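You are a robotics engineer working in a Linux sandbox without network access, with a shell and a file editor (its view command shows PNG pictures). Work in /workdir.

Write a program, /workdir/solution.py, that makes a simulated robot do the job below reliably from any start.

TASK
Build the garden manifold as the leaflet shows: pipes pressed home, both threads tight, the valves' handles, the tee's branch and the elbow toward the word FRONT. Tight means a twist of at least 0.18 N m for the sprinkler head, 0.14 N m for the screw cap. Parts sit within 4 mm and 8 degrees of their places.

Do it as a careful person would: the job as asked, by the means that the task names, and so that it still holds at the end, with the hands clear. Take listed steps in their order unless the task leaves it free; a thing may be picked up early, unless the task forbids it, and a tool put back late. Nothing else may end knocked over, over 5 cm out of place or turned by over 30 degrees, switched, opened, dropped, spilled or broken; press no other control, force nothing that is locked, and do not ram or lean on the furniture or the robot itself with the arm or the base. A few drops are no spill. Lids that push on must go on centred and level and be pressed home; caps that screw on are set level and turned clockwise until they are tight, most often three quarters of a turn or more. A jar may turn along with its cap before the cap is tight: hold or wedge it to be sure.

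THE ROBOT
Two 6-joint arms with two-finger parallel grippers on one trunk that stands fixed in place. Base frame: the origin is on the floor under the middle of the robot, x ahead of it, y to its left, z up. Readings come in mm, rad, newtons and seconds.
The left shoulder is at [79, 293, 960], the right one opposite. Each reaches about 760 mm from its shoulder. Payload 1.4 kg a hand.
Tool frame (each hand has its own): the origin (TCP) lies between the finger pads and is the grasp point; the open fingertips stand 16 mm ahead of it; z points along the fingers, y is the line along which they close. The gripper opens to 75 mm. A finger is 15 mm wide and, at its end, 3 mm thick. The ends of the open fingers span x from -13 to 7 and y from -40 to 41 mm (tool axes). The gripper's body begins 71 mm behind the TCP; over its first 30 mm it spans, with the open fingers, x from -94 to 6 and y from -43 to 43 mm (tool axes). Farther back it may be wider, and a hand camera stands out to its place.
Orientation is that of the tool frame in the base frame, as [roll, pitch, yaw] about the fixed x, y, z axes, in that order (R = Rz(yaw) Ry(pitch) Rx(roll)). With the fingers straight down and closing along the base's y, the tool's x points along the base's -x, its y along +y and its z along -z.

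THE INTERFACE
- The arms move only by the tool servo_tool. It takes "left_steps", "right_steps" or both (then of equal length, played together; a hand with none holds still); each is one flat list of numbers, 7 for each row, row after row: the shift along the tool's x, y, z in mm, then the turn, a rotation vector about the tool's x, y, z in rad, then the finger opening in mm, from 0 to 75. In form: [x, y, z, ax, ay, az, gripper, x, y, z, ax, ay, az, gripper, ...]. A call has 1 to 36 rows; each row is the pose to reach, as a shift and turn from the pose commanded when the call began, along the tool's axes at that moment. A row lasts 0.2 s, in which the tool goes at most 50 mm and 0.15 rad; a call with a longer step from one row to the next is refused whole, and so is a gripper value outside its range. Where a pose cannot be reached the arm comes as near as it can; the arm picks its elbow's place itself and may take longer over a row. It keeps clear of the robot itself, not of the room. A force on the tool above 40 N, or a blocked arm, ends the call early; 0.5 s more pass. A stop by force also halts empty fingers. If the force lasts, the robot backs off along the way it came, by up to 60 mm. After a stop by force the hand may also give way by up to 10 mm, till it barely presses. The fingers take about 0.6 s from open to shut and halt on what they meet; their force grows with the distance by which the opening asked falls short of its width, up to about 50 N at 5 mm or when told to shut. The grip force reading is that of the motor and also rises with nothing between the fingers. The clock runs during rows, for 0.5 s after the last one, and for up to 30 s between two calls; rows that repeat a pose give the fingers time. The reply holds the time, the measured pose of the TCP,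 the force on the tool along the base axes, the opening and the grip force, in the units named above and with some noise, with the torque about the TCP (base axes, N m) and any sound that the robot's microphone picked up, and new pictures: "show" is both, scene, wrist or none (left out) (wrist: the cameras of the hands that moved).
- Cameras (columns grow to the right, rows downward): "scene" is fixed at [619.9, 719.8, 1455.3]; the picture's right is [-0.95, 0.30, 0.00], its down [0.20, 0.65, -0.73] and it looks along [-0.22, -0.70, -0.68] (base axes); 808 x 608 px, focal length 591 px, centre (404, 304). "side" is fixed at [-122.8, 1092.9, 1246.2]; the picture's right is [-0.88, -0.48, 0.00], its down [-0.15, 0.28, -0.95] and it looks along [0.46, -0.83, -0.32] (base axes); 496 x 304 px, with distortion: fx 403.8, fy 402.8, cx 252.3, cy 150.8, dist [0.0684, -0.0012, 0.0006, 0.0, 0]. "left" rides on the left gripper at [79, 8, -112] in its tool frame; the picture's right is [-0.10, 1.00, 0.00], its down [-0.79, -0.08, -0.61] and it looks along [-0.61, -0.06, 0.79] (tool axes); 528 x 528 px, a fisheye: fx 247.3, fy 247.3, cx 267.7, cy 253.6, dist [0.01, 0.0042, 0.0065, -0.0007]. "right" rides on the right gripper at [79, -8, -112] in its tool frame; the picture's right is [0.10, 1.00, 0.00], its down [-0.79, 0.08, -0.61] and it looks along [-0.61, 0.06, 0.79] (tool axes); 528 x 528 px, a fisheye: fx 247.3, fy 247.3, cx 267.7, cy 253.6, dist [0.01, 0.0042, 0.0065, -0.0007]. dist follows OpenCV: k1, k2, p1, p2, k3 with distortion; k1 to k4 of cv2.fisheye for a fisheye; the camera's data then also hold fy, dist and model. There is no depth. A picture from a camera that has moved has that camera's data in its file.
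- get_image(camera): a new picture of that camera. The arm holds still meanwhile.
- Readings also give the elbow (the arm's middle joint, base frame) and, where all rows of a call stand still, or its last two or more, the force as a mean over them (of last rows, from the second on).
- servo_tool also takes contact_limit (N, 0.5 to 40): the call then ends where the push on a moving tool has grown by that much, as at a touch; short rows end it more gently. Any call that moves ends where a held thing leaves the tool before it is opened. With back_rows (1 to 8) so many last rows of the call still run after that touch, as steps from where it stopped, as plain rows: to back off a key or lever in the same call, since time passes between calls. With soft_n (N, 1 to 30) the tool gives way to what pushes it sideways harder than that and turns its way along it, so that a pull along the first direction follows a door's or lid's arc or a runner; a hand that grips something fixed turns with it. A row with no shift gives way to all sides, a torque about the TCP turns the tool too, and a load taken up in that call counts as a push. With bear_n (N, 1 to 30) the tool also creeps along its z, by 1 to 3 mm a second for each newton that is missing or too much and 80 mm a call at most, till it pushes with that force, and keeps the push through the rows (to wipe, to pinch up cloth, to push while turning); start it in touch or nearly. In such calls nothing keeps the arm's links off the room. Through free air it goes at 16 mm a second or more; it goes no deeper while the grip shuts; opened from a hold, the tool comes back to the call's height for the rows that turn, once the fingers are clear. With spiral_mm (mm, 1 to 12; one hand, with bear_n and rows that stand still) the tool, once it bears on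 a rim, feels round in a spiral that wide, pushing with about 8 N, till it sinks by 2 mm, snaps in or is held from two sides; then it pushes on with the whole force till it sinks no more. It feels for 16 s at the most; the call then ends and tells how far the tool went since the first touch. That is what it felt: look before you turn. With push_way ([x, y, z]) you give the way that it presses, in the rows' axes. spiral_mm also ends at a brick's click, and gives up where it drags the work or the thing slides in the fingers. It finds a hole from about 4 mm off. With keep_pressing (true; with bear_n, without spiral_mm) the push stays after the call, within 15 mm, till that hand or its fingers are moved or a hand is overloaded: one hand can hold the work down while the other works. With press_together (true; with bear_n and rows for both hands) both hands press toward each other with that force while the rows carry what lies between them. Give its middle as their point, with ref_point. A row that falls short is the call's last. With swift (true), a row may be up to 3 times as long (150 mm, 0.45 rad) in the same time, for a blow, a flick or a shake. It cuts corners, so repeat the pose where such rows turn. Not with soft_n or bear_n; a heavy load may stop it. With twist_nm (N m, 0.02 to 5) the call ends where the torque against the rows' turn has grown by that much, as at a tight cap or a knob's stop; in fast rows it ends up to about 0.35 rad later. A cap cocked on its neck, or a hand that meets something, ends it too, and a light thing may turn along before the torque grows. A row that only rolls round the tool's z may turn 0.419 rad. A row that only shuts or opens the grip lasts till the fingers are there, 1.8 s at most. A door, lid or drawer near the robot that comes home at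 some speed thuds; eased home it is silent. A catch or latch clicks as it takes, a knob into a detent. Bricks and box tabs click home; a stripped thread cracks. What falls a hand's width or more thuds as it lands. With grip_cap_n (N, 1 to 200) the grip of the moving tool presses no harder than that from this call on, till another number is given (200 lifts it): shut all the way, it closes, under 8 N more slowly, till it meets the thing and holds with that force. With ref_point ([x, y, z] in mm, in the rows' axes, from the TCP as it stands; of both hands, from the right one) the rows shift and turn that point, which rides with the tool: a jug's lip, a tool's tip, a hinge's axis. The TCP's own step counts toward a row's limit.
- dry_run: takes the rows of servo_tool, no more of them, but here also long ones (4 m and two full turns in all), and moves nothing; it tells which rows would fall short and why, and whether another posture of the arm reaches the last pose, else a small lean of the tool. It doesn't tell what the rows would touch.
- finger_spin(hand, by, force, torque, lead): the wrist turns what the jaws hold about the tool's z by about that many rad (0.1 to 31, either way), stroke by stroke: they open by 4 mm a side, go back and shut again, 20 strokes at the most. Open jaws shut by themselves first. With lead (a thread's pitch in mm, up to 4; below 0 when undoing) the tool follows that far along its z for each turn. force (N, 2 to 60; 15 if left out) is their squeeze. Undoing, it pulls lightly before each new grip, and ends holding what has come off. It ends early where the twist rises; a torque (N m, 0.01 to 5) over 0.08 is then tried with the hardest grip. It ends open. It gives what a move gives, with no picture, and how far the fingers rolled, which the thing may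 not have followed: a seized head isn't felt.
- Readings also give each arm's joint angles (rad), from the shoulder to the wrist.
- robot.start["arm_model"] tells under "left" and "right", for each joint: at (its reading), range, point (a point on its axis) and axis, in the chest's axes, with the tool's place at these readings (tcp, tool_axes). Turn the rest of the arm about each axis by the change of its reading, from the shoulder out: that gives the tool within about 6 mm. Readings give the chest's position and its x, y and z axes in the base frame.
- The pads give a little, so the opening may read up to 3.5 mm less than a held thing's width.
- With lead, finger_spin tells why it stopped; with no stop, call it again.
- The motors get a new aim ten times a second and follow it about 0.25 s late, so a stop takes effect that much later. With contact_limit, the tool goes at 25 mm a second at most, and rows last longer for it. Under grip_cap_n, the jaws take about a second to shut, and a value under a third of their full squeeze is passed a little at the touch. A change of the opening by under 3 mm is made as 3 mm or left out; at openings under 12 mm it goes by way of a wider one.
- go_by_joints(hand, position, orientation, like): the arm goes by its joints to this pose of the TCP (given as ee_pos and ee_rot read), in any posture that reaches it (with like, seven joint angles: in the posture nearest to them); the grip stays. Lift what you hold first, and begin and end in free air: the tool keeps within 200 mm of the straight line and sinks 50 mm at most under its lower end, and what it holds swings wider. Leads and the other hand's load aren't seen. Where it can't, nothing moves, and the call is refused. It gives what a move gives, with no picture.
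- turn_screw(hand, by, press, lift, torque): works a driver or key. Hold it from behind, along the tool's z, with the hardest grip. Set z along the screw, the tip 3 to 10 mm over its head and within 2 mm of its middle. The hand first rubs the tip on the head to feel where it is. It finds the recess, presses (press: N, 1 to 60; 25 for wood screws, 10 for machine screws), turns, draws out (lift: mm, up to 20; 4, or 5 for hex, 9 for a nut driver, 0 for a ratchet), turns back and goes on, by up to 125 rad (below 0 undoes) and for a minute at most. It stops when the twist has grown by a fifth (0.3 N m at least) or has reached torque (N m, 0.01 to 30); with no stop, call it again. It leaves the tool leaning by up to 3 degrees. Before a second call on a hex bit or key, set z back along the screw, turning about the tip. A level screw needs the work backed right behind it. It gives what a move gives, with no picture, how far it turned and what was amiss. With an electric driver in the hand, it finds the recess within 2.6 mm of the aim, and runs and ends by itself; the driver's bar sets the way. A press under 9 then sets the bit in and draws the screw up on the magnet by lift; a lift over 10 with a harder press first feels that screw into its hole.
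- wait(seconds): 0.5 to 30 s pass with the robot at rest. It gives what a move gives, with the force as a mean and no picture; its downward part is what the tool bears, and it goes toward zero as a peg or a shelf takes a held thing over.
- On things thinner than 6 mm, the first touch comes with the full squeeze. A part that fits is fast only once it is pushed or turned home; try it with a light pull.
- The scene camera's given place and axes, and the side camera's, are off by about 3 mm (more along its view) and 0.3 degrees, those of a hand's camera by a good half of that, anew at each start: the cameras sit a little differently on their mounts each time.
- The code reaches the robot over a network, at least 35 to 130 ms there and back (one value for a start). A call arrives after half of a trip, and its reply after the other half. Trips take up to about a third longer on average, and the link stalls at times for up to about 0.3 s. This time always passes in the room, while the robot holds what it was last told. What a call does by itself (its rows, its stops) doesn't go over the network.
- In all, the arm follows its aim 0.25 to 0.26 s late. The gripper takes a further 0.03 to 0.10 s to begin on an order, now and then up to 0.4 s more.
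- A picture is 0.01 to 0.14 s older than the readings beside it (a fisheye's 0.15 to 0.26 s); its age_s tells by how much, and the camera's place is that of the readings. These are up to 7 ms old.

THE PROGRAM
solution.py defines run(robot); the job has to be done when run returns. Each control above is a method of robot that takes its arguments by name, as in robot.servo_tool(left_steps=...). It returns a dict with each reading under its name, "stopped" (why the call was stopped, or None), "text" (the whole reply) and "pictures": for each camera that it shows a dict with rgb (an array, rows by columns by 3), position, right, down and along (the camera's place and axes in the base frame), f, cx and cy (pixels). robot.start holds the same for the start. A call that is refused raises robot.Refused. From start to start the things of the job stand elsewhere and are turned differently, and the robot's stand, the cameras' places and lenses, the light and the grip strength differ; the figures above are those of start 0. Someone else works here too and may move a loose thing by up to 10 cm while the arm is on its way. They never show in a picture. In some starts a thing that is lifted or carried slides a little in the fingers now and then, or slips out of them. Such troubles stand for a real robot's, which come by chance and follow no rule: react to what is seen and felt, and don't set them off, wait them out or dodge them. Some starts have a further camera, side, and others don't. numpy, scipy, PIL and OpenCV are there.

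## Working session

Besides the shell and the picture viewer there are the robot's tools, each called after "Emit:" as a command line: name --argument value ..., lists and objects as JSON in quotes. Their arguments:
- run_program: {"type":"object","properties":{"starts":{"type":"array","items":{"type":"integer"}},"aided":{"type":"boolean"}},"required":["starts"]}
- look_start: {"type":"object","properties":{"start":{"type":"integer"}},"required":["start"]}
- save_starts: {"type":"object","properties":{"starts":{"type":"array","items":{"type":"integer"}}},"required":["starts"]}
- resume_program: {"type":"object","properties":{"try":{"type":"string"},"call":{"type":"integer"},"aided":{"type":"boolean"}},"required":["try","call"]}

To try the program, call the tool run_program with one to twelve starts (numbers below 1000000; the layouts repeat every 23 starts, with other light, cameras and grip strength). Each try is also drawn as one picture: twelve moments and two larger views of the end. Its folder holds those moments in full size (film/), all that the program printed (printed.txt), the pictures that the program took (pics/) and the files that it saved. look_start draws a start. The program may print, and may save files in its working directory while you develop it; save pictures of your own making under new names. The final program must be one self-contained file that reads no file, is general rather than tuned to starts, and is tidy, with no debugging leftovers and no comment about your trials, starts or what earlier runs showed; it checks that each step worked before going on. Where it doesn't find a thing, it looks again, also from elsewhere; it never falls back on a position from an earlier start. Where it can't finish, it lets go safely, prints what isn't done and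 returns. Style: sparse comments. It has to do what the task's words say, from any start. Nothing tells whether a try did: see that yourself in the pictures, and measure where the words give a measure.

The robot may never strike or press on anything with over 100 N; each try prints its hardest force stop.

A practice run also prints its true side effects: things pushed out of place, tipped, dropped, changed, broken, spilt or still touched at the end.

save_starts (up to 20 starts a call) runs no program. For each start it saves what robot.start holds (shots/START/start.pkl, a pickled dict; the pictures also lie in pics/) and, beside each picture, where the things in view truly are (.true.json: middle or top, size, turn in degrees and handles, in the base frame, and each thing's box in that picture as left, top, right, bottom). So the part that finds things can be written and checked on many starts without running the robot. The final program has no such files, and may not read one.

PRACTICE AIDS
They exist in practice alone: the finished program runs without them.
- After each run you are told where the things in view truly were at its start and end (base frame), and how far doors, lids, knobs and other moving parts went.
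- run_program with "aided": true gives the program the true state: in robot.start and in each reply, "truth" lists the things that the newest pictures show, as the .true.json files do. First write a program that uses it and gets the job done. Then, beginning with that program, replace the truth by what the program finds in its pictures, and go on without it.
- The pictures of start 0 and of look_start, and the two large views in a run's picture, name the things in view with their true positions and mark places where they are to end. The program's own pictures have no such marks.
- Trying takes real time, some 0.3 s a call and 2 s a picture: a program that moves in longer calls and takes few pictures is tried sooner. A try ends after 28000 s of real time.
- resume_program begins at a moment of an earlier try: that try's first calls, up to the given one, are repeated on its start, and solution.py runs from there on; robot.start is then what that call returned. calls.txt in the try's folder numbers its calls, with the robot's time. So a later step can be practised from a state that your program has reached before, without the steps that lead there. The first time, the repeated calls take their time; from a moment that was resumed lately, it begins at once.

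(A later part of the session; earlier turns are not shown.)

```bash
cd /workdir && cat src/h_arm.py src/i_clear.py src/j_grips.py src/l_paths.py
```

```text
# ---------------------------------------------------------------- an arm

GIVE = 1 / np.array([80.0, 80, 80, 11, 11, 11]) + 1 / 450
BACKLASH = np.array([0.155, 0.03, 0.015, 0.005, 0.058, 0.03]) * DEG
DRIFT = spread(0.35, 0.09)
OPEN = 75.0


def read_pose(reply, hand):
    return pose(reply[hand + '_ee_pos'], Rotation.from_euler('xyz', reply[hand + '_ee_rot']).as_matrix())


class Arm:
    """Takes and gives true poses; its errors are part of the world's state."""

    def __init__(self, robot, world, hand):
        self.robot, self.world, self.hand = robot, world, hand
        self.q = solve_joints(hand, read_pose(robot.start, hand))[0]
        self.command, self.lash = self.q.copy(), np.zeros(6)
        self.gap, self.opening = robot.start[hand + '_finger_gap'], OPEN
        self.mount = inverse(read_pose(robot.start, hand)) @ View(robot.start['pictures'][hand]).T
        self.palette = self.view = self.stopped = self.width = None
        self.unsure, self.sounds, self.support = np.ones(6), '', {}
        # the joints' zero errors are taken to cancel at the tool where it points down
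        down = solve_joints(hand, pose([380, 250 * SIDES[hand], 880]) @ FINGERS_DOWN)[0]
        tie = np.vstack([np.eye(6), -jacobian(hand, down)[:3]])
        zero = np.array([0.4, 0.7, 0.4, 3, 2.5, 3]) * DEG
        slots = world.extend(tie @ [0, 0.5 * DEG, 0, 0, 0, 0], tie * zero ** 2 @ tie.T + np.diag([0] * 6 + [16] * 3))
        self.zero, self.base = slots[:6], slots[6:]
        self.sag = world.extend(np.array([0, 1.5, 1, 1.7, 2.4, 0]) * DEG, np.diag(np.array([0, 1, 1, 0.5, 0.5, 0]) * DEG) ** 2)
        self.drift = world.extend(np.zeros(6), DRIFT)
        self.seat = world.extend(np.zeros(6), spread((1.3, 1.3, 2.3), 0.18))
        self.T = self.true_pose(self.q, self.lash)
        world.arms[hand] = self

    def levers(self, q):
        """The hand's lever about each joint, in metres."""
        frames = links(self.hand, q)
        mass = (frames[6] @ [-44, 0, -90, 1])[..., :3]
        return np.stack([dot(frame[..., :3, k], np.cross(mass - frame[..., :3, 3], -UP))
                         for frame, k in zip(frames, JOINT_AXES)], -1) / 1000

    def errors(self, q, lash):
        return self.world.x[self.zero] + self.world.x[self.sag] * self.levers(q) - BACKLASH * lash

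    def true_pose(self, q, lash):
        x = self.world.x
        return nudged(shifted(links(self.hand, q + self.errors(q, lash))[6], x[self.base]), x[self.drift])

    def joints(self, T):
        """Readings at which the tool truly is at T, and the margin to the arm's limits."""
        x = self.world.x
        undone = pose(T[..., :3, 3] - x[self.base] - x[self.drift[:3]],
                      Rotation.from_rotvec(-x[self.drift[3:]]).as_matrix() @ T[..., :3, :3])
        q, margin = solve_joints(self.hand, undone)
        q = q - self.errors(q - x[self.zero], 0)
        inside = np.minimum(np.minimum(q - JOINT_LOW, JOINT_HIGH - q).min(-1), q[..., 2] - FOREARM_BEND - 0.2)
        return q, np.minimum(margin + 0.03, inside)

    def camera(self, T=None):
        step = self.world.x[self.seat]
        return (self.T if T is None else T) @ self.mount @ nudged(np.eye(4), step)

    def sensitivity(self, camera=False):
        S, A = np.zeros((6, len(self.world.x))), about(self.T[:3, 3])
        J = A @ jacobian(self.hand, self.q + self.world.x[self.zero])
        S[:, self.zero], S[:, self.sag], S[:3, self.base], S[:, self.drift] = J, J * self.levers(self.q), np.eye(3), A
        if camera:
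            T = self.camera()
            S[:, self.seat] = about(T[:3, 3]) @ both_axes(T)
        return S

    def hand_body(self):
        return Body('hand', gripper(round(self.gap)), self.T, self)

    def note(self, reply, passed=()):
        """Takes in the readings after a call that led through the joint angles passed."""
        q, world = solve_joints(self.hand, read_pose(reply, self.hand))[0], self.world
        path = np.diff(np.vstack([self.q, *passed, q]), axis=0)
        for step in path:
            self.lash = np.clip(self.lash + step / (0.1 * DEG), -1, 1)
        kept = np.exp(-(np.abs(path).sum(0) @ [500, 500, 400, 200, 150, 100]) / 80)
        world.x[self.drift] *= kept
        world.P[self.drift] *= kept
        world.P[:, self.drift] *= kept
        world.P[np.ix_(self.drift, self.drift)] += (1 - kept ** 2) * DRIFT
        self.q, self.gap = q, reply[self.hand + '_finger_gap']
        self.force = np.array(reply[self.hand + '_wrist_force'])
        self.torque = np.array(reply[self.hand + '_wrist_torque'])
        self.grip = reply[self.hand + '_grasp_force']
        world.refresh()

    def take_in(self, picture):
        view = View(picture)
        view.T = self.camera()
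        view.palette = self.palette = self.palette or Palette(table_white(view))
        return view

    def friction(self, q):
        """How far each joint trails its command while it moves."""
        band = np.array([0.24, 0.06, 0.40, 0.32, 0.31, 0.31])
        band[1] += 1.6 * abs(self.levers(q)[1])
        return band * DEG

    def lead(self, q, force):
        """How far the command has to lead each joint for the tool to push with this force."""
        return GIVE * (jacobian(self.hand, q)[:3].T @ force) / 1000

    def send(self, commands, passed=(), opening=None, look=False, **options):
        """Plays rows of commanded joint angles; returns whether the arm got through them."""
        opening = self.opening if opening is None else opening
        letting_go, self.opening = self.opening == 0 < opening, opening
        rows, stride = [self.command], 2.9 if options.get('swift') else 1.0
        for command in commands:
            step = offset(*links(self.hand, np.array([command, rows[-1]]))[6])
            rows += list(np.linspace(rows[-1], command, int(max(norm(step[:3]) / 44, norm(step[3:]) / 0.13) / stride) + 2)[1:])
        chunks = np.array_split(rows[1:] + rows[-1:] * (2 if look else 0), len(rows) // 34 + 1)
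        for chunk in chunks:
            steps = inverse(links(self.hand, self.command)[6]) @ links(self.hand, chunk)[6]
            rows = np.c_[steps[:, :3, 3], Rotation.from_matrix(steps[:, :3, :3]).as_rotvec(), [opening] * len(steps)]
            reply = self.robot.servo_tool(**{self.hand + '_steps': np.round(rows, 5).ravel().tolist()}, **options,
                                          **({'show': 'wrist'} if look and chunk is chunks[-1] else {}))
            self.command, self.stopped = chunk[-1], reply['stopped']
            self.sounds += ' ' + str(reply.get('heard', ''))
            if self.stopped:
                break
        self.note(reply, () if self.stopped else passed)
        if self.stopped or letting_go:
            self.command, self.unsure = self.q, np.ones(6)
        if look and self.stopped:
            self.look()
        elif look:
            self.view = self.take_in(reply['pictures'][self.hand])
            self.support = self.world.observe(self, self.view)
        return not self.stopped

    def look(self):
        stopped = self.stopped
        self.hold(rows=1, look=True)
        self.stopped = stopped

    def rows(self, path, pace, force=np.zeros(3)):
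        """Commands along a path of joint angles, ahead of it by the joints' friction and by a push."""
        rows, start = [], self.q
        way = np.clip((self.command - self.q - self.lead(self.q, force)) / self.friction(self.q), -1, 1)
        for end in path:
            step = offset(*links(self.hand, np.array([end, start]))[6])
            count = int(max(norm(step[:3]) / pace, max(norm(step[3:]), np.abs(end - start).max()) / 0.1)) + 1
            ahead = np.sign(end - start)
            way = ahead + (way - ahead) * np.exp(-np.abs(end - start) / (0.1 * DEG))
            rows += list(np.linspace(start, end, count + 1)[1:] + self.friction(end) * way + self.lead(end, force))
            start = end
        return np.array(rows), way

    def follow(self, path, pace=30.0, **options):
        """Moves through free air along a path of joint angles."""
        before, (rows, way) = self.q, self.rows(path, pace)
        if not self.send(np.vstack([rows, rows[-1]]), path[:-1], **options):
            return False
        # the true command is not reported, so it is inferred from where the joints come to rest
        band = self.friction(self.q)
        moved = (np.abs(way) > 0.9) & ((self.q - before) * way > 0.15 * DEG)
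        error = self.q + band * np.where(moved, way, np.clip((self.command - self.q) / band, -1.2, 1.2)) - self.command
        self.command = self.command + error * np.maximum(self.unsure, 0.3)
        self.unsure = np.where(moved, self.unsure / (1 + self.unsure), self.unsure)
        return True

    def line(self, *poses):
        """Joint angles along straight lines through the poses."""
        points, start = [], self.T
        for T in poses:
            step = offset(T, start)
            count = int(max(norm(step[:3]) / 12, norm(step[3:]) / 0.09)) + 1
            points += [nudged(start, step * k / count) for k in range(1, count + 1)]
            start = T
        return self.joints(np.array(points))[0]

    def go(self, *poses, **options):
        return self.follow(self.line(*poses), **options)

    def touch(self, *poses, force=0.0, pace=3.0, **options):
        """Moves slowly where the hand may meet something, and presses down with this force."""
        path = self.line(*poses)
        rows = self.rows(path, pace, -force * UP)[0]
        return self.send(np.vstack([rows, rows[-1]]), path[:-1], **options)

    def pulse(self, q, force, stay=3):
        """Presses down for a moment from the joint angles q."""
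        top, rest = (q + self.lead(q, -push * UP) for push in (force, 2))
        count = max(4, int(norm(offset(*links(self.hand, np.array([top, q]))[6])[:3]) / 32) + 1)
        return self.send(np.vstack([np.linspace(self.command, top, count + 1)[1:], [top] * stay,
                                    np.linspace(top, rest, count + 1)[1:]]))

    def hold(self, opening=None, rows=2, **options):
        return self.send(np.array([self.command] * rows), opening=opening, **options)


# ---------------------------------------------------------------- keeping clear of things

FAR = 25.0
FINGER_SKIN = Shape(block(FINGER, ROBOT)).skin(7)
PALM = [(x, y, -84, 17) for x in (-80, -56, -32, -8) for y in (-36, -12, 12, 36)]
WRIST = [(-44, 0, z, 40) for z in (-115, -145, -175)]
CAMERA = [(79, 0, -116, 26), (50, 0, -120, 22), (20, 0, -120, 22)]


def balls(points, radius=0.0):
    return np.c_[points, np.full(len(points), radius)]


def finger_balls(gap):
    finger = FINGER_SKIN + [0, gap / 2, 0]
    return balls(np.vstack([finger, finger * [1, -1, 1]]))


def hand_balls(gap):
    return np.vstack([finger_balls(gap), PALM, WRIST, CAMERA])


def carried(T, local):
    """Balls (x, y, z, radius) given in a frame, at each pose of that frame."""
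    points = apply(T, local[:, :3])
    return np.concatenate([points, np.broadcast_to(local[:, 3:], points.shape[:-1] + (1,))], -1)


def forearm_balls(hand, q):
    elbow, wrist = (frame[..., :3, 3] for frame in links(hand, q)[2:4])
    points = np.stack([wrist + s * (elbow - wrist) for s in (0, 0.25, 0.5)], -2)
    return np.concatenate([points, np.full(points.shape[:-1] + (1,), 45.0)], -1)


def clearance(sets, bodies, floor=TABLE_Z):
    """For each set of balls, the least distance to the bodies and the table, up to FAR."""
    points, radii = sets[..., :3].reshape(-1, 3), sets[..., 3].ravel()
    gaps = np.minimum(points[:, 2] - radii - floor, FAR)
    low, high = points.min(0, initial=np.inf), points.max(0, initial=-np.inf)
    for body in bodies:
        centre, half = body.centre, np.abs(body.T[:3, :3]) @ body.shape.half + FAR
        if (centre + half + 45 > low).all() and (centre - half - 45 < high).all():
            near = np.flatnonzero(points[:, 2] - radii < centre[2] + half[2])
            near = near[(np.abs(points[near] - centre) < half + radii[near, None]).all(1)]
            distance = body.shape.distances(apply(inverse(body.T), points[near])).min(1) - radii[near]
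            gaps[near] = np.minimum(gaps[near], distance)
    return gaps.reshape(sets.shape[:-1]).min(-1, initial=FAR)


def surroundings(left, right):
    """Room kept for what stands behind and beside the two boards, and for the robot's trunk."""
    x, left, right = (left[0] + right[0]) / 2, left[1], right[1]
    behind = block([(x + dx, y, TABLE_Z + z) for dx, z in ((140, 0), (230, 260), (400, 260), (400, 0))
                    for y in (right + 130, left - 110)], UNKNOWN)
    beside = block([(x + dx, right - dy, TABLE_Z + z) for dy, z in ((192, 0), (230, 75), (400, 75), (400, 0))
                    for dx in (-60, 200)], UNKNOWN)
    zones = [behind, beside, box((x + 100, x + 400), (left + 125, left + 400), (TABLE_Z, TABLE_Z + 350), UNKNOWN),
             box((-100, 125), (-400, 400), (0, 1020), UNKNOWN)]
    return [Body('surroundings', Shape(zone), np.eye(4)) for zone in zones]


# ---------------------------------------------------------------- ways to hold and to rest each part

ROUND, PLAY = 24, 16.0
EVERY_SPIN = tuple(range(0, 360, 15))


def zone(height, width, cost=0.0, spins=(0,), depths=(0, 7), frame=np.eye(4), aside=0.0):
    return frame @ pose([0, 0, height]), width, cost, spins, [(aside, 0, depth) for depth in depths]


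def pipe_zones(*heights):
    return [zone(height, 2 * PIPE, 0.004 * height, depths=(0, 7.5)) for height in heights]


VALVE_ZONES = [zone(69, 2 * FITTING, 0.1, EVERY_SPIN, (3,)), zone(42, 37, 0.2, (90, 270), (5,))]
# each part's number of turns that look alike, and where the pads may take it
HOLDS = {
    'long pipe': (ROUND, pipe_zones(50, 68, 85, 100)),
    'short pipe': (ROUND, pipe_zones(44, 54, 66)),
    'stub pipe': (ROUND, pipe_zones(42, 50)),
    'blue valve': (1, VALVE_ZONES),
    'red valve': (1, VALVE_ZONES),
    'tee': (1, [zone(42, 2 * FITTING, 0, (90, 270), (0,)), zone(66, 2 * FITTING, 0.15, EVERY_SPIN, (3,))]),
    'elbow': (1, [zone(24, 2 * FITTING, 0, (90, 270)), zone(13, 2 * FITTING, 0.3, (0, 180), (4, 7))]),
    'adaptor': (6, [zone(28, 31, 0, (90,)), zone(11, 2 * FITTING, 0.5, (0, 15, 30, 45), (7,)),
                    zone(41, 19.4, 0.8, (0, 15, 30, 45), (10,))]),
    'hose tail': (ROUND, [zone(16, 2 * FITTING)]),
    'sprinkler head': (ROUND, [zone(10, 31.8, depths=(6, 9))]),
    'screw cap': (ROUND, [zone(10, 31.2, depths=(6, 9))]),
    'stop end': (ROUND, [zone(15, 2 * FITTING, depths=(2, 7))]),
    'washer': (ROUND, [zone(1.5, 31, depths=(10,)), zone(1.5, 31, 0.3, depths=(13.2,), aside=3)]),
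}


REVERSIBLE = ('long pipe', 'short pipe', 'stub pipe', 'washer')
# how a part may come to lie (lean, and turn about its axis): steady ways, in which it may be set down, and others
STANDING, LYING, UPSIDE_DOWN = (0, 0), (90, 0), (180, 0)
VALVE_RESTS = [STANDING, (93, 15), (93, 165)], [UPSIDE_DOWN, (90, -90)]
RESTS = {
    'long pipe': ([STANDING, LYING], []),
    'short pipe': ([STANDING, LYING], []),
    'stub pipe': ([STANDING, LYING], []),
    'blue valve': VALVE_RESTS,
    'red valve': VALVE_RESTS,
    'tee': ([STANDING, LYING, (90, 180)], [UPSIDE_DOWN]),
    'elbow': ([LYING, (90, 180)], [STANDING, (15, 90)]),
    'adaptor': ([STANDING, (85, 0)], [(112, 0), UPSIDE_DOWN]),
    'hose tail': ([STANDING, LYING], [(104, 0), UPSIDE_DOWN]),
    'sprinkler head': ([STANDING, (101, 0)], [(25, 0), (163, 0)]),
    'screw cap': ([STANDING, LYING], [(28, 0), (152, 0), UPSIDE_DOWN]),
    'stop end': ([STANDING, LYING], [(25, 0), UPSIDE_DOWN]),
    'washer': ([STANDING], []),
}


def resting(name, ways):
    """The part's poses on a level top at height 0, with its middle over the origin."""
    shape, poses = SHAPES[name], []
    for lean, spin in ways:
        T = turn(1, lean * DEG) @ turn(2, spin * DEG)
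        poses.append(shifted(T, -np.r_[apply(T, shape.centre)[:2], apply(T, shape.points)[:, 2].min()]))
    return np.array(poses)


class Kind:
    """All grips that suit a part, as tool poses in its frame."""

    def __init__(self, name):
        self.shape, (order, zones) = SHAPES[name], HOLDS[name]
        self.round, self.alike = order == ROUND, turn(2, np.arange(order) * 2 * np.pi / order)
        if name in REVERSIBLE:
            self.alike = np.vstack([self.alike, self.alike @ pose(2 * self.shape.centre[2] * UP) @ turn(1, np.pi)])
        self.skin = balls(self.shape.skin(7))
        itself, tilts = [Body(name, self.shape, np.eye(4))], np.arange(-135, 136, 7.5) * DEG
        grips, widths, costs = [], [], []
        for frame, width, cost, spins, touches in zones:
            for spin, touch in product(spins, touches):
                G = frame @ leaning(spin * DEG, tilts) @ inverse(pose(touch))
                shut = clearance(carried(G, hand_balls(width + 3)), itself, -np.inf)
                wide = clearance(carried(G @ pose([0, 0, -12]), hand_balls(width + PLAY)), itself, -np.inf)
                palm = clearance(carried(G, np.array(PALM + CAMERA)), itself, -np.inf)
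                good = (shut > 1) & (wide > 2) & (palm > 5)
                grips += list(G[good])
                widths += [width] * good.sum()
                costs += [cost + 0.02 * touch[2]] * good.sum()
        self.grips, self.widths, self.costs = np.array(grips), np.array(widths), np.array(costs)

    def squared(self, T):
        """T with a round part turned about its axis so that its y axis lies level."""
        across = np.cross(UP, T[:3, 2])
        if not self.round or norm(across) < 0.15:
            return T
        return pose(T[:3, 3], np.column_stack([np.cross(unit(across), T[:3, 2]), unit(across), T[:3, 2]]))


kind_of = lru_cache(None)(Kind)


# ---------------------------------------------------------------- ways through the room

LEVERS = np.array([500, 500, 420, 240, 170, 90])


def bearing(arm, point):
    x, y, _ = point - shoulder(arm.hand)
    return np.arctan2(y, x)


def room(arm, q, local, obstacles):
    """Clearance of the forearm and of the balls on the tool at these joint angles."""
    return np.minimum(clearance(carried(arm.true_pose(q, 0), local), obstacles),
                      clearance(forearm_balls(arm.hand, q), obstacles))


def path_to(arm, goal, local, obstacles, edge):
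    """A short clear path of joint angles to the goal, which keeps beyond x = edge where it can."""
    nodes = [arm.q, goal]
    ends, spare = arm.true_pose(np.array(nodes), 0), room(arm, np.array(nodes), local, obstacles)
    for T in ends:
        heading = bearing(arm, T[:3, 3])
        outward = turn(2, heading)[:3, 0]
        stops = [shifted(T @ pose([0, 0, -back]), rise * UP) for back in (0, 45) for rise in (5, 50, 100, 160, 230)]
        stops += [pose(shoulder(arm.hand) + 400 * outward + rise * UP) @ leaning(heading, 0.6) for rise in (0, 70, 140)]
        for stop in stops:
            q, margin = arm.joints(shifted(stop, -np.arange(0, 200, 20)[:, None] * outward))
            nodes += list(q[margin > 0.04][:1])
    nodes = np.array(nodes)
    lengths = norm((nodes[:, None] - nodes) * LEVERS)
    costs, tried = lengths + 30, set()
    while True:
        total, before = dijkstra(costs, indices=1, return_predecessors=True)
        if np.isinf(total[0]):
            raise Trouble('no clear way for the %s arm' % arm.hand)
        route = [0]
        while route[-1] != 1:
            route.append(before[route[-1]])
        untried = [(i, j) for i, j in zip(route, route[1:]) if (i, j) not in tried]
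        if not untried:
            return nodes[route[1:]]
        for i, j in untried:
            q = np.linspace(nodes[i], nodes[j], int(lengths[i, j] / 14) + 3)[1:-1]
            places = arm.true_pose(q, 0)[:, :3, 3]
            beyond = np.maximum(norm(places[:, None] - ends[:, :3, 3]) - 75, 0)
            gaps = room(arm, q, local, obstacles)
            risk = 2 * np.mean(places[:, 0] < edge) + 2 * np.mean(np.exp(-gaps / 5))
            clear = (gaps >= np.minimum((spare - 1.5 + 0.2 * beyond).min(1), 16)).all()
            costs[i, j] = costs[j, i] = costs[i, j] * (1 + risk) if clear else np.inf
            tried |= {(i, j), (j, i)}
```

```bash
cd /workdir && cat src/m_cell.py src/n_routes.py src/o_joints.py
```

```text
# ---------------------------------------------------------------- the work place: moving about and looking

FITTINGS = ['screw cap', 'adaptor', 'blue valve', 'red valve', 'tee', 'washer', 'sprinkler head', 'hose tail', 'elbow',
            'stop end']
PIPES = ['long pipe'] * 2 + ['short pipe'] * 2 + ['stub pipe'] * 3
GAZE = np.array([-0.17, 0, 0.985])


def around(point, half):
    return np.array([point[:2] - half, point[:2] + half])


class Cell:
    """Both arms and all that is known of the things before them."""

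    def __init__(self, robot):
        self.world = World()
        self.arms = [Arm(robot, self.world, hand) for hand in SIDES]
        self.parts = [Body(name, SHAPES[name], np.eye(4)) for name in FITTINGS + PIPES]
        self.slabs = {name: Body(name, SHAPES[name], np.eye(4)) for name in SLABS}
        self.header, self.zones, self.spots, self.parked = self.slabs['header'], [], [], set()
        self.table, self.last_seen = np.array([[230.0, -650], [680, 650]]), {}

    def other(self, arm):
        return self.arms[arm is self.arms[0]]

    def held(self, arm):
        return next((part for part in self.parts if part.holder is arm), None)

    def loose(self):
        return [part for part in self.parts if part in self.world.bodies and not part.holder]

    def obstacles(self, *but):
        return [body for body in self.world.bodies if body not in but and not isinstance(body.holder, Arm)] + self.zones

    def load(self, arm, opening=None):
        """Balls that cover the hand and what it holds."""
        part = self.held(arm)
        if part:
            return np.vstack([hand_balls(arm.gap), carried(inverse(arm.T) @ part.T, kind_of(part.name).skin)])
        return np.vstack([hand_balls(arm.gap), hand_balls(opening or arm.gap)])

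    def travel(self, arm, T, opening=None, look=False, alone=True):
        """Takes the tool to T by a clear way; the other arm first makes room if this one is to be alone."""
        if alone:
            self.park(self.other(arm))
        goal, margin = arm.joints(T)
        if margin < 0:
            raise Trouble('out of reach of the %s arm' % arm.hand)
        obstacles = self.obstacles() + [self.other(arm).hand_body()]
        path = path_to(arm, goal, self.load(arm, opening), obstacles, self.table[0, 0] + 25 if self.held(arm) else 0)
        self.parked.discard(arm)
        if not arm.follow(path, opening=opening, look=look):
            raise Trouble('the %s arm was stopped on its way' % arm.hand)

    def park(self, arm):
        if arm not in self.parked:
            self.travel(arm, pose([270, 450 * SIDES[arm.hand], 1030]) @ leaning(0, 10 * DEG), alone=False)
            self.parked.add(arm)

    def lookout(self, arm, point, swing, tilt, distance):
        """A pose from which the hand's camera has the point in plain view, if there is one."""
        far, tilts = (a.ravel() for a in np.meshgrid(distance + np.arange(0, 150, 20), tilt + np.arange(0, 0.8, 0.08),
                                                     indexing='ij'))
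        T = leaning(bearing(arm, point) + swing, tilts)
        T = shifted(T, point - far[:, None] * (T[:, :3, :3] @ GAZE) - (T @ arm.mount)[:, :3, 3])
        q, margin = arm.joints(T)
        obstacles = self.obstacles() + [self.other(arm).hand_body()]
        for k in np.flatnonzero(margin > 0.1):
            if room(arm, q[k:k + 1], self.load(arm, OPEN), obstacles) > 16:
                return T[k]

    def look_at(self, shots):
        """Pictures of places, each given as point, swing, tilt and distance."""
        taken = []
        for point, *how in shots:
            for arm in sorted(self.arms, key=lambda arm: norm(point - shoulder(arm.hand))):
                T = self.lookout(arm, point, *how)
                if T is not None:
                    self.travel(arm, T, None if self.held(arm) else OPEN, look=True, alone=point[1] * SIDES[arm.hand] < 150)
                    base = min((b for b in self.slabs.values() if b in self.world.bodies), key=lambda b: norm(b.centre - point))
                    taken.append((arm.view, base, inverse(base.T)))
                    break
        return [view.moved(base.T @ then) for view, base, then in taken]

    def sight(self, arm, body, seen):
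        """Takes in a board or the header as found in the arm's last picture."""
        if body not in self.world.bodies:
            flat = pose([*seen.T[:2, 3], TABLE_Z]) @ turn(2, np.arctan2(seen.T[1, 0], seen.T[0, 0]))
            self.world.put(body, flat, spread((60, 60, 0.3), (0.15, 0.15, 20)))
        self.world.measure(body, seen.T, arm.sensitivity(camera=True), spread(3, 0.8))
        self.world.observe(arm, arm.view)

    def find_boards(self):
        names = ['pipe board', 'fittings board']
        for x, y, z in ((370, 330, 1000), (350, 400, 1030), (400, 280, 1020), (320, 350, 980)):
            seen = []
            for arm in self.arms:
                side = SIDES[arm.hand]
                self.travel(arm, pose([x, y * side, z]) @ leaning(0, 10 * DEG), OPEN, look=True, alone=False)
                seen.append([find_slab(name, arm.view, around(np.array([470, 370 * side]), 170), 10, 3.5) for name in names])
            pair = max([seen[0][0], seen[1][1]], [seen[0][1], seen[1][0]], key=lambda pair: sum(b.sureness for b in pair))
            if min(board.sureness for board in pair) > 0.5:
                break
        else:
            raise Trouble('the two boards were not found')
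        for arm, board in zip(self.arms, pair):
            self.sight(arm, self.slabs[board.name], board)
        left, right = (self.slabs[board.name].T[:3, 3] for board in pair)
        self.table = np.array([[(left[0] + right[0]) / 2 - 168, right[1] - 185], [(left[0] + right[0]) / 2 + 160, left[1] + 190]])
        self.zones = surroundings(left, right)

    def find_header(self):
        """Finds the header with each hand in turn, and free spots on the table before it."""
        area = np.array([[self.table[0, 0] + 80, -150], [self.table[1, 0] - 40, 170]])
        if self.header.slots is not None:
            area = around(self.header.T[:3, 3], 110)
        for arm in self.arms:
            self.park(arm)
        manifold = [part for part in self.parts if part.storey()]
        self.zones.append(Body('room', Shape(box(area[:, 0], area[:, 1] + [-170, 170], (TABLE_Z, self.summit()), UNKNOWN)), np.eye(4)))
        self.world.bodies = [body for body in self.world.bodies if body not in manifold + [self.header]]
        try:
            for arm in self.arms:
                for swing in (0.5, 0.2, 0.8):
                    T = self.lookout(arm, np.r_[area.mean(0), TABLE_Z], swing * SIDES[arm.hand], 0.3, 340)
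                    if T is not None:
                        self.travel(arm, T, None if self.held(arm) else OPEN, look=True)
                        seen = find_slab('header', arm.view, area, 5, 1.5)
                        if seen.sureness > 0.35 and (self.header not in self.world.bodies or seen.T[:3, 0] @ self.header.T[:3, 0] > 0):
                            self.sight(arm, self.header, seen)
                            self.spots = self.spots or self.free_spots(arm.view)
                            break
        finally:
            self.zones.pop()
            self.world.bodies += manifold
            self.world.refresh()
        if self.header not in self.world.bodies:
            raise Trouble('the header was not found')

    def summit(self):
        return max([TABLE_Z + 95] + [apply(p.T, p.shape.points)[:, 2].max() for p in self.parts if isinstance(p.holder, Body)])

    def free_spots(self, view):
        ring = np.array([(x, y, 0) for x in range(-30, 31, 10) for y in range(-30, 31, 10)])
        spots = [np.array([x, y, TABLE_Z]) for x in self.table[0, 0] + np.array([45, 85, 130]) for y in range(-140, 211, 70)]
        return [spot for spot in spots if view.inside(view.project(spot + ring)).all()
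                and np.mean(view.palette.suits(sample(view.rgb, view.project(spot + ring)), TABLE) > 0.03) > 0.8]

    def search(self, parts, area):
        """Looks for these parts within the area, and closer at those it is not sure of; returns the ones not found."""
        parts, area, inspected = list(parts), np.clip(area, *self.table), []
        for part in parts:
            self.world.forget(part)
        top = TABLE_Z + BOARD_TOP + 2 * max(part.shape.half.max() for part in parts)
        self.zones.append(Body('room', Shape(box(*area.T, (TABLE_Z, top), UNKNOWN)), np.eye(4)))
        try:
            xs, ys = (np.linspace(low, high, 2 * max(2, round((high - low) / 140)) + 1)[1::2] for low, high in area.T)
            views = self.look_at([(np.array([x, y, TABLE_Z + 20]), 0.3 * (-1) ** (i + j), 0.1 + 0.2 * (x > xs[0]), 200)
                                  for j, y in enumerate(ys) for i, x in enumerate(xs[::(-1) ** j])])
            for _ in range(5):
                doubtful = []
                for body in find([part.name for part in parts], views, self.world.bodies, area):
                    plain = body.T[2, 2] > 0.99 and body.T[2, 3] > TABLE_Z + 5 and body.sureness > 0.25
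                    if plain or (body.sureness > 0.1 and any(norm(body.centre - point) < 30 for point in inspected)):
                        part = next(part for part in parts if part.name == body.name)
                        self.world.put(part, body.T, about_middle(body, spread((1.5, 1.5, 0.7), (2, 2, 3))))
                        parts.remove(part)
                    elif all(norm(body.centre - point) >= 30 for point in inspected):
                        doubtful.append(body.centre)
                if not doubtful:
                    break
                inspected += doubtful
                views += self.look_at([(point, swing, 0.45, 160) for point in doubtful for swing in (-0.8, 0.8)])
        finally:
            self.zones.pop()
        return parts

    def search_boards(self):
        for name, names in (('pipe board', PIPES), ('fittings board', FITTINGS)):
            board = self.slabs[name]
            half = np.abs(board.T[:2, :2]) @ board.shape.half[:2] + (45, 85)
            self.search([part for part in self.parts if part.name in names and not part.holder], around(board.T[:3, 3], half))


# ---------------------------------------------------------------- routes of a part from hand to hand

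BACK, LIFT, HOP = 32.0, 30.0, 1.5
SPINS = turn(2, np.radians(EVERY_SPIN))
TIPS = np.array([(*corner, 0) for corner in FINGER[[0, 1, 2]]] + PALM + CAMERA)


class Grips:
    """The grips to choose from; the last may be one that a hand has already."""

    def __init__(self, part):
        kind, self.part = kind_of(part.name), part
        self.tools, self.widths, self.costs = kind.grips, kind.widths, kind.costs
        self.slack = np.full(len(self.costs), 1.5 * (part.name == 'washer'))
        if isinstance(part.holder, Arm):
            self.tools = np.vstack([self.tools, [inverse(part.T) @ part.holder.T]])
            self.widths, self.costs = np.r_[self.widths, part.holder.gap + 1], np.r_[self.costs, np.inf]
            self.slack = np.r_[self.slack, self.slack[0] + 1]


class Station:
    """A place for a part, with the cost of holding it there by each arm, in each pose, with each grip."""

    def __init__(self, cell, grips, poses, lift=LIFT, work=0.0, extra=0.0):
        self.cell, self.grips, self.poses, self.lift, self.work, self.extra = cell, grips, poses, lift, work, extra
        self.tools = poses[:, None] @ grips.tools
        self.cost = np.full((2,) + self.tools.shape[:2], np.inf)
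        self.play = np.zeros(self.cost.shape)
        up = self.tools[..., 2, :]
        lowest = (up[..., :3] @ TIPS[:, :3].T - TIPS[:, 3]).min(-1) + up[..., 3]
        fair = (lowest > TABLE_Z - 2) & (np.abs(up[..., 1]) < 0.75) & (up[..., 2] < -0.15)
        tools, costs = self.tools[fair], np.broadcast_to(grips.costs, fair.shape)[fair]
        tilt = np.arccos(np.clip(-tools[:, 2, 2], -1, 1))
        for cost, arm in zip(self.cost, cell.arms):
            q, margins = arm.joints(np.array([tools, tools @ pose([0, 0, -BACK]), shifted(tools, lift * UP)]))
            margin, reach = margins.min(0) + 0.04 * np.isinf(costs), norm(tools[:, :2, 3] - shoulder(arm.hand)[:2])
            cost[fair] = np.where(margin > 0.06, 0.04 / np.maximum(margin, 0.06) + 0.1 * q[0, :, 4] ** 2 + 0.04 * q[0, :, 5] ** 2
                                  + (0.3 + 0.5 * work) * tilt ** 2 + 0.5 * tools[:, 2, 1] ** 2
                                  + (0.2 + 0.8 * work) * (reach / 600) ** 4, np.inf)
        self.best = self.cost.min(1)

    def charge(self, cost):
        self.cost += cost
        self.best = self.cost.min(1)

    def check(self, side, k, grip):
        """Adds the cost of tight room to one choice; returns whether that had been done before."""
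        if self.play[side, k, grip]:
            return True
        arm, tool, width = self.cell.arms[side], self.tools[k, grip], self.grips.widths[grip]
        obstacles = self.cell.obstacles(self.grips.part)
        backed = tool @ pose(np.outer([0, -0.2, -0.5, -1], BACK * UP))
        raised = shifted(tool, np.outer([0.5, 1], self.lift * UP))
        q = arm.joints(np.vstack([backed, raised]))[0]
        wide = min(room(arm, q, np.array(PALM + WRIST + CAMERA), obstacles).min() - 3,
                   clearance(carried(raised, finger_balls(width)), obstacles).min() + 2)
        options = []
        for play, cost in ((PLAY, 0.0), (PLAY / 2, 0.4)):
            fingers = carried(backed, finger_balls(width + play))
            gap = min(wide, clearance(fingers, obstacles).min()) + 1.5 * self.grips.slack[grip]
            options.append((cost + 0.8 * np.exp(-gap / 3) if gap > 0.5 else np.inf, play))
        cost, self.play[side, k, grip] = min(options)
        self.cost[side, k, grip] += cost
        self.best[side, grip] = self.cost[side, :, grip].min()
        return False

    def choose(self, side, grip):
        return side, self.cost[side, :, grip].argmin(), grip


def cheapest(stations):
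    """The least cost of holding a part in one and the same way at all these stations, and that way."""
    while True:
        costs = sum(station.cost for station in stations) + stations[0].grips.costs
        choice = np.unravel_index(costs.argmin(), costs.shape)
        if np.isinf(costs[choice]) or all([station.check(*choice) for station in stations]):
            return costs[choice], choice


def widest_sweep(station):
    """The arm, first pose, grip and number of poses with which a part is best turned clockwise."""
    while True:
        gain = 1 - 0.3 * (station.cost + station.grips.costs)
        sums = np.cumsum([np.roll(gain, count, 1) for count in range(12)], 0)
        count, side, k, grip = np.unravel_index(sums.argmax(), sums.shape)
        if np.isinf(sums.max()):
            raise Trouble('no way to turn the ' + station.grips.part.name)
        if all([station.check(side, k - back, grip) for back in range(count + 1)]):
            return side, k, grip, count + 1


def resting_stations(cell, grips):
    """Stations on the free spots of the table."""
    name, stations = grips.part.name, []
    kind, ways, obstacles = kind_of(name), RESTS[name][0], cell.obstacles(grips.part)
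    for spot, (way, T) in product(cell.spots, zip(ways, resting(name, ways))):
        steady = way == STANDING or HOLDS[name][0] == 1
        yaws = np.arange(0, 360 / (HOLDS[name][0] if way == STANDING else 1 + (name in REVERSIBLE)), 30)
        poses = shifted(turn(2, yaws * DEG) @ T, spot)
        gaps = clearance(carried(poses, kind.skin), obstacles, -np.inf)
        for U in poses[(gaps > 20) & (apply(poses, kind.skin[:, :3])[..., 0].min(1) > cell.table[0, 0] + 22)]:
            stations.append(Station(cell, grips, U @ kind.alike, extra=HOP + 0.8 * (not steady)))
    return stations


def plan(cell, part, goal):
    """The cheapest route to the goal: its cost, and for each station on it the arm, the pose and the grip."""
    grips, kind, holder = Grips(part), kind_of(part.name), part.holder
    end = Station(cell, grips, goal.seat() @ SPINS, goal.depth + 14, 1.0)
    if HOLDS[part.name][0] == 1:
        end.charge(np.array([0.7 * (spin > 0) + 0.5 * abs(wrap(spin * DEG)) for spin in EVERY_SPIN])[:, None])
    start = None if holder else Station(cell, grips, kind.squared(part.T) @ kind.alike)
    rests = None
    for _ in range(4000):
        togo, via = end.best, np.full(end.best.shape, -1)
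        if rests:
            there = np.array([rest.best for rest in rests])
            for _ in range(3):
                onward = (there + grips.costs + togo).min((1, 2)) + [rest.extra for rest in rests]
                through = there + onward[:, None, None]
                via, togo = np.where(through.min(0) < togo, through.argmin(0), via), np.minimum(through.min(0), togo)
        route, station = [], start
        choice = (cell.arms.index(holder), len(grips.costs) - 1) if holder else None
        cost = togo[choice] if holder else (start.best + grips.costs + togo).min()
        if rests is None and cost > HOP + 1.2:
            rests = resting_stations(cell, grips)
            continue
        while station is not end and np.isfinite(cost):
            if station:
                choice = np.unravel_index((station.best + grips.costs + togo).argmin(), togo.shape)
                route.append((station, station.choose(*choice)))
            station = end if via[choice] < 0 else rests[via[choice]]
            route.append((station, station.choose(*choice)))
        if all([station.check(*choice) for station, choice in route]):
            return cost, route
    return np.inf, []


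# ---------------------------------------------------------------- the leaflet

# the parts in the order of fitting, each with its outlet, counted from the brass end
LEAFLET = [('screw cap', 4), ('long pipe', 0), ('short pipe', 1), ('short pipe', 2), ('long pipe', 3),
           ('adaptor', 0), ('blue valve', 1), ('red valve', 2), ('tee', 3), ('washer', 0), ('sprinkler head', 0),
           ('stub pipe', 1), ('stub pipe', 2), ('stub pipe', 3), ('hose tail', 1), ('elbow', 2), ('stop end', 3)]
# how far a part goes past the mouth of what takes it
DEPTHS = {'screw cap': 11.8, 'washer': 13.7, 'sprinkler head': 10.7}


class Goal:
    """Where a part belongs: on the header's outlet or on the part of the goal below it."""

    def __init__(self, header, name, outlet, below):
        self.header, self.name, self.below, self.depth = header, name, below, DEPTHS.get(name, 22.3)
        self.mouth = ((0, 0, 2 * SHAPES[below.name].half[2]) if below
                      else (OUTLETS[outlet], 0, 93.1 if outlet == 4 else SOCKET_TOP))
        self.part, self.done = None, False

    @property
    def parent(self):
        return self.below.part if self.below else self.header

    def seat(self):
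        return pose(apply(self.parent.T, self.mouth), self.header.T[:3, :3]) @ pose(-self.depth * UP)

    def miss(self, part):
        """The place of the part's foot from the mouth."""
        return part.T[:3, 3] - apply(self.parent.T, self.mouth)

    def spin(self, part):
        x, y, _ = self.header.T[:3, :3].T @ part.T[:3, 0]
        return np.arctan2(y, x)

    def askew(self, part):
        """How far a part that has a front is turned from FRONT."""
        return self.spin(part) * (HOLDS[part.name][0] == 1)

    def on_axis(self, part, height=None):
        """The part's pose straight on the mouth, with its foot at this height or else where it is."""
        height = self.miss(part)[2] if height is None else height
        return shifted(self.seat() @ turn(2, self.spin(part)), (height + self.depth) * UP)
```

```bash
cd /workdir && cat src/p_hands.py src/q_fit.py src/r_job.py
```

```text
# ---------------------------------------------------------------- taking, carrying and setting down

SURE, SQUASH = 0.1, 1.5
SLIDE = spread((0.7, 0.3, 0.7), (0.7, 2, 0.7))


class Hands(Cell):
    """Moves one part at a time, watching it with the camera of the hand that has it."""

    def sureness(self, arm, body):
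        total, length = evidence(body, [arm.view], [other for other in self.world.bodies if other is not body])
        return total / (length + 40)

    def move(self, arm, *poses, **options):
        if not arm.go(*poses, **options):
            raise Trouble('the %s arm was stopped' % arm.hand)

    def close_in(self, arm, aim, tolerance):
        """Goes to a pose that is worked out anew after each look."""
        for _ in range(3):
            self.move(arm, aim(), pace=12, look=True)
            if norm(offset(arm.T, aim())[:3]) < tolerance:
                break

    def in_hand(self, arm, part, covariance):
        """A covariance about the TCP as one of the held part."""
        A = about(-apply(inverse(arm.T), part.T[:3, 3]))
        return A @ covariance @ A.T

    def grasp(self, arm, part, grip, width):
        """Shuts the fingers on the part, which centres it between them."""
        miss = offset(inverse(arm.T) @ part.T @ grip, np.eye(4))
        soft = part.name == 'washer'
        arm.hold(width - SQUASH if soft else 0, rows=1)
        arm.hold()
        if not soft and not -4.5 < arm.gap - width < 2.5:
            self.let_go(arm, width + PLAY)
            raise Trouble('the fingers missed the ' + part.name)
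        arm.width = arm.gap
        part.T = arm.T @ nudged(np.eye(4), miss * [1, 0, 1, 0, 1, 0]) @ inverse(grip)
        self.world.put(part, part.T, self.in_hand(arm, part, spread((1, 0.7, 1), (1.5, 2, 1.5))), arm)

    def grab(self, part, station, side, k, g):
        arm, grip, width = self.arms[side], station.grips.tools[g], station.grips.widths[g]
        self.world.put(part, station.poses[k], about_middle(part, spread((2, 2, 0.8), (2, 2, 3))), part.holder)
        self.travel(arm, part.T @ grip @ pose([0, 0, -BACK]), width + station.play[side, k, g], look=True)
        if self.sureness(arm, part) < SURE:
            self.mislay(part)
            raise Trouble('the %s is not where it was' % part.name)
        self.move(arm, part.T @ grip @ pose([0, 0, -12]), pace=12, look=True)
        self.close_in(arm, lambda: part.T @ grip, 1.2)
        self.grasp(arm, part, grip, width)

    def take(self, part, station, side, k, g):
        self.grab(part, station, side, k, g)
        self.move(part.holder, shifted(part.holder.T, LIFT * UP), pace=10)
        self.watch(part.holder)

    def mislay(self, part):
        self.last_seen[part] = part.centre
        self.world.forget(part)

    def watch(self, arm):
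        """Makes sure how the part sits between the fingers, where it may have slid."""
        part = self.held(arm)
        self.world.doubt(part, self.in_hand(arm, part, SLIDE))
        expected = inverse(arm.T) @ part.T
        arm.look()
        if arm.gap > arm.width - 6 and self.sureness(arm, part) < 2.5 * SURE:
            self.regain(arm, part, expected)
        if arm.gap <= arm.width - 6 or self.sureness(arm, part) < SURE / 2:
            self.mislay(part)
            raise Trouble('the %s has slipped from the fingers' % part.name)

    def regain(self, arm, part, expected):
        """Looks for the part in all the ways in which it could be between the fingers."""
        angles = np.radians(np.arange(-90, 91, 6))
        poses = arm.T @ turn(1, angles) @ expected
        shifts = np.array([(x, 0, z) for x in range(-24, 25, 2) for z in range(-24, 25, 2)]) @ arm.T[:3, :3].T
        scores = templates_of(part.name).scores(Clues(arm.view, []), poses, np.array([shifts] * len(poses)))
        others, pads = [body for body in self.world.bodies if body is not part], carried(arm.T, finger_balls(arm.gap) - [0, 0, 4, 0])
        best, bar = None, 1.5 * max(self.sureness(arm, part), SURE)
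        for k in np.argsort(-scores.max(1))[:8]:
            body = Body(part.name, part.shape, shifted(poses[k], shifts[scores[k].argmax()]))
            refine(body, [arm.view], others, spread(1.5, 3))
            total, length = evidence(body, [arm.view], others)
            score = total / (length + 40) - 0.1 * abs(angles[k])
            if score > bar and abs(clearance(pads, [body])) < 2.5 and all(overlap(body, other) < 0.05 for other in others):
                best, bar = body, score
        if best:
            self.world.put(part, best.T, self.in_hand(arm, best, 2 * SLIDE), arm)
            self.world.observe(arm, arm.view)

    def let_go(self, arm, opening, back=BACK):
        """Opens the fingers and draws them back."""
        arm.hold(min(opening, OPEN), rows=1)
        if back:
            arm.go(arm.T @ pose([0, 0, -back]), pace=12, look=True)

    def set_down(self, part, station, side, k, g):
        arm = self.arms[side]

        def aim(height):
            return shifted(station.poses[k], height * UP) @ inverse(part.T) @ arm.T

        self.travel(arm, aim(LIFT))
        self.watch(arm)
        self.move(arm, aim(6), pace=12, look=True)
        arm.touch(aim(-3))
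        self.world.put(part, station.poses[k], about_middle(part, spread((2, 2, 0.5), (2, 2, 4))))
        self.let_go(arm, arm.gap + station.play[side, k, g])


# ---------------------------------------------------------------- putting a part in its place and making it fast

NUDGE = spread((1.2, 1.2, 0.05), (0.15, 0.15, 0.3))
ASIDE = np.stack(np.meshgrid(*[np.arange(-4, 4.1, 0.25)] * 2), -1)
GUIDED = spread((0.6, 0.6, 99), (1, 1, 999))
TIGHT = 0.42


def spun(T, point, angles):
    return pose(point) @ turn(2, angles) @ pose(-point) @ T


class Fitter(Hands):

    def review(self, arm, goal):
        """Looks at the part and at the header, both of which a touch may have shifted."""
        self.world.doubt(self.header, NUDGE)
        if goal.part:
            self.world.doubt(goal.part, self.in_hand(arm, goal.part, SLIDE))
            self.world.measure(goal.part, goal.on_axis(goal.part), self.world.sensitivity(goal.parent), GUIDED)
            arm.look()
        else:
            self.watch(arm)
            if self.sureness(arm, goal.parent) < SURE and self.sureness(arm, self.header) < SURE:
                self.mislay(self.header)
                raise Trouble('the header is not where it was')

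    def enter(self, goal, part, side, k):
        """Taps the part onto its mouth, each time where the mouth is then likeliest to be, till it goes in."""
        arm = self.arms[side]

        def aim(height, aside=(0, 0)):
            return shifted(goal.seat() @ SPINS[k], [*aside, goal.depth + height]) @ inverse(part.T) @ arm.T

        self.travel(arm, aim(24))
        creep, belief = np.zeros(2), (1 + dot(ASIDE, ASIDE) / 1.5) ** -2
        for _ in range(8):
            self.review(arm, goal)
            self.move(arm, aim(8), pace=6, look=True)
            for _ in range(3):
                aside = ASIDE.reshape(-1, 2)[cv2.GaussianBlur(belief, (0, 0), 2.5).argmax()]
                for _ in range(3):
                    self.move(arm, shifted(arm.T, 4 * UP), aim(12, aside - creep), aim(3.5, aside - creep), pace=4)
                    over = goal.miss(part)[:2]
                    creep += 0.6 * np.clip(over - aside, -2, 2)
                    if norm(over - aside) < 0.7:
                        break
                arm.touch(shifted(arm.T, -(goal.miss(part)[2] + 4.5) * UP))
                *landed, height = goal.miss(part)
                if height < -3 and norm(landed) < 4.5:
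                    goal.part = part
                    return
                belief *= 1 - 0.75 * np.exp(-dot(ASIDE - over, ASIDE - over) / 0.8)
            self.move(arm, shifted(arm.T, 6 * UP), aim(18), pace=6)
        raise Trouble('the %s does not go into its place' % part.name)

    def leave(self, goal, height=None, back=BACK):
        """Lets go of the part, which stays on the manifold with its foot at this height."""
        part = goal.part
        arm = part.holder
        self.world.put(part, goal.on_axis(part, height), spread((0.3, 0.3, 0.7), (0.5, 0.5, 2)), goal.parent)
        self.world.doubt(self.header, NUDGE)
        self.let_go(arm, arm.gap + PLAY, back)

    def sink(self, goal):
        """Lets the part slide down as far as it goes with little force."""
        part, arm = goal.part, goal.part.holder
        for force in (0, 4, 8):
            arm.touch(goal.on_axis(part, -goal.depth) @ inverse(part.T) @ arm.T, force=force)
            if goal.miss(part)[2] < 3 - goal.depth:
                break
        self.review(arm, goal)
        if goal.miss(part)[2] > -8:
            self.move(arm, shifted(arm.T, 25 * UP), pace=6)
            goal.part = None
            raise Trouble('the %s sticks on its way in' % part.name)

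    def turn_part(self, goal, angle, force=0.0, **options):
        part, arm = goal.part, goal.part.holder
        angles = np.linspace(0, angle, int(abs(angle) / 0.08) + 2)[1:]
        return arm.touch(*goal.on_axis(part) @ turn(2, angles) @ inverse(part.T) @ arm.T, force=force, pace=20, **options)

    def regrip(self, goal, angle):
        """Takes the part anew, in the best way to turn it by the angle and then press it."""
        part = goal.part
        if isinstance(part.holder, Arm):
            self.leave(goal, -goal.depth)
        grips, poses = Grips(part), part.T @ kind_of(part.name).alike[:HOLDS[part.name][0]]
        stations = [Station(self, grips, poses @ turn(2, turned), 0, work) for turned, work in ((0, 0), (angle, 2))]
        cost, choice = cheapest(stations)
        if np.isinf(cost):
            raise Trouble('no way to take hold of the ' + part.name)
        self.grab(part, stations[0], *choice)

    def face_front(self, goal):
        part = goal.part
        for _ in range(6):
            if abs(goal.askew(part)) < 2 * DEG:
                return
            if abs(goal.askew(part)) > 8 * DEG:
                self.regrip(goal, -goal.askew(part))
            self.turn_part(goal, -goal.askew(part))
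            self.review(part.holder, goal)
        if abs(goal.askew(part)) > 5 * DEG:
            raise Trouble('the %s does not turn to the front' % part.name)

    def press(self, goal):
        """Presses harder and harder; returns whether the part has snapped home."""
        arm = goal.part.holder
        q = arm.q
        for force in range(12, 41, 4):
            if 'snap' in arm.sounds or not arm.pulse(q, force):
                break
        return 'snap' in arm.sounds

    def press_home(self, goal):
        for arm in self.arms:
            arm.sounds = ''
        for _ in range(2):
            if not isinstance(goal.part.holder, Arm):
                self.regrip(goal, 0)
            self.sink(goal)
            self.face_front(goal)
            fast = self.press(goal)
            self.leave(goal, -goal.depth)
            if fast:
                return
        raise Trouble('the %s does not snap home' % goal.name)

    def screw_tight(self, goal):
        part = goal.part
        if isinstance(part.holder, Arm):
            arm = part.holder
            arm.touch(shifted(arm.T, -2 * UP), force=3)
            self.turn_part(goal, -0.2, 3)
            self.leave(goal)
        station = Station(self, Grips(part), part.T @ SPINS, 0, 0.5)
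        side, k, grip, count = widest_sweep(station)
        arm, tool, width = self.arms[side], station.grips.tools[grip], station.grips.widths[grip]
        self.grab(part, station, side, k, grip)
        for _ in range(30):
            start = part.T
            tight = False
            if not self.turn_part(goal, -(count - 1) * 15 * DEG, 3, twist_nm=0.2):
                for _ in range(8):
                    self.turn_part(goal, -0.08, 3)
                    tight = arm.torque[2] > TIGHT
                    if tight:
                        break
            arm.touch(arm.T)
            self.leave(goal, back=BACK * tight)
            if tight:
                return
            turned = offset(start, part.T)[5]
            self.move(arm, *spun(arm.T, part.T[:3, 3], np.linspace(0, turned, int(abs(turned) / 0.085) + 2)[1:]))
            self.world.put(part, pose(part.T[:3, 3], station.poses[k, :3, :3]), spread(1, (1, 1, 0.1)), goal.parent)
            self.close_in(arm, lambda: part.T @ tool, 1.5)
            self.grasp(arm, part, tool, width)
        raise Trouble('the %s does not get tight' % part.name)

    def drop_washer(self, goal):
        arm = goal.part.holder
        arm.look()
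        arm.touch(shifted(arm.T, -4 * UP))
        arm.look()
        self.leave(goal, -goal.depth)


# ---------------------------------------------------------------- the job

class Job(Fitter):

    def __init__(self, robot):
        super().__init__(robot)
        self.goals, tops = [], {}
        for name, outlet in LEAFLET:
            self.goals.append(Goal(self.header, name, outlet, tops.get(outlet)))
            if name != 'washer':
                tops[outlet] = self.goals[-1]

    def advance(self, goal):
        """Takes a part that suits the goal one step nearer to it."""
        parts = [part for part in self.parts if isinstance(part.holder, Arm)]
        parts = parts or [part for part in self.loose() if part.name == goal.name]
        if not parts:
            return self.seek(goal.name)
        (_, route), part = min(((plan(self, part, goal), part) for part in parts), key=lambda option: option[0][0])
        if not route:
            raise Trouble('no way to bring the %s to its place' % goal.name)
        station, (side, k, grip) = route[0]
        if not part.holder:
            self.take(part, station, side, k, grip)
        elif station.work:
            self.enter(goal, part, side, k)
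        else:
            self.set_down(part, station, side, k, grip)

    def seek(self, name):
        """Looks for a missing part where it was last seen, and then all over the table."""
        parts = [part for part in self.parts if part.name == name and part not in self.world.bodies]
        areas = [around(self.last_seen[part], 135) for part in parts if part in self.last_seen]
        (x0, y0), (x1, y1) = self.table
        areas += [np.array([[x0, y], [x1, y + (y1 - y0) / 3]]) for y in np.linspace(y0, y1, 4)[:3]]
        for area in areas:
            if len(self.search(parts, area)) < len(parts):
                return
        raise Trouble('the %s was not found' % name)

    def recover(self, goal):
        """After a mishap, frees the hands from the manifold and makes sure what they hold."""
        for arm in self.arms:
            part = self.held(arm)
            if part and arm.gap < arm.width - 6:
                self.mislay(part)
            elif part and part is goal.part:
                self.leave(goal)
            elif part and norm(goal.miss(part)) < 20:
                arm.go(shifted(arm.T, 25 * UP), pace=6)
            if not self.held(arm) and arm.opening < 35:
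                arm.hold(45, rows=1)

    def install(self, goal):
        troubles = 0
        for _ in range(30):
            try:
                if self.header not in self.world.bodies:
                    self.find_header()
                if goal.part not in self.world.bodies:
                    goal.part = None
                    self.advance(goal)
                    continue
                return {'screw cap': self.screw_tight, 'sprinkler head': self.screw_tight,
                        'washer': self.drop_washer}.get(goal.name, self.press_home)(goal)
            except Trouble:
                self.recover(goal)
                troubles += 1
                if troubles > 5:
                    raise
        raise Trouble('the %s does not get to its place' % goal.name)

    def survey(self):
        self.find_boards()
        self.search_boards()
        self.find_header()

    def build(self):
        for goal in self.goals:
            if not goal.done:
                self.install(goal)
                goal.done = True

    def withdraw(self):
        for arm in self.arms:
            self.park(arm)


def run(robot):
    job = Job(robot)
    try:
        job.survey()
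        job.build()
    except Trouble as trouble:
        print('Stopped: %s. Not fitted: %s.' % (trouble, ', '.join(goal.name for goal in job.goals if not goal.done)))
    job.withdraw()
```

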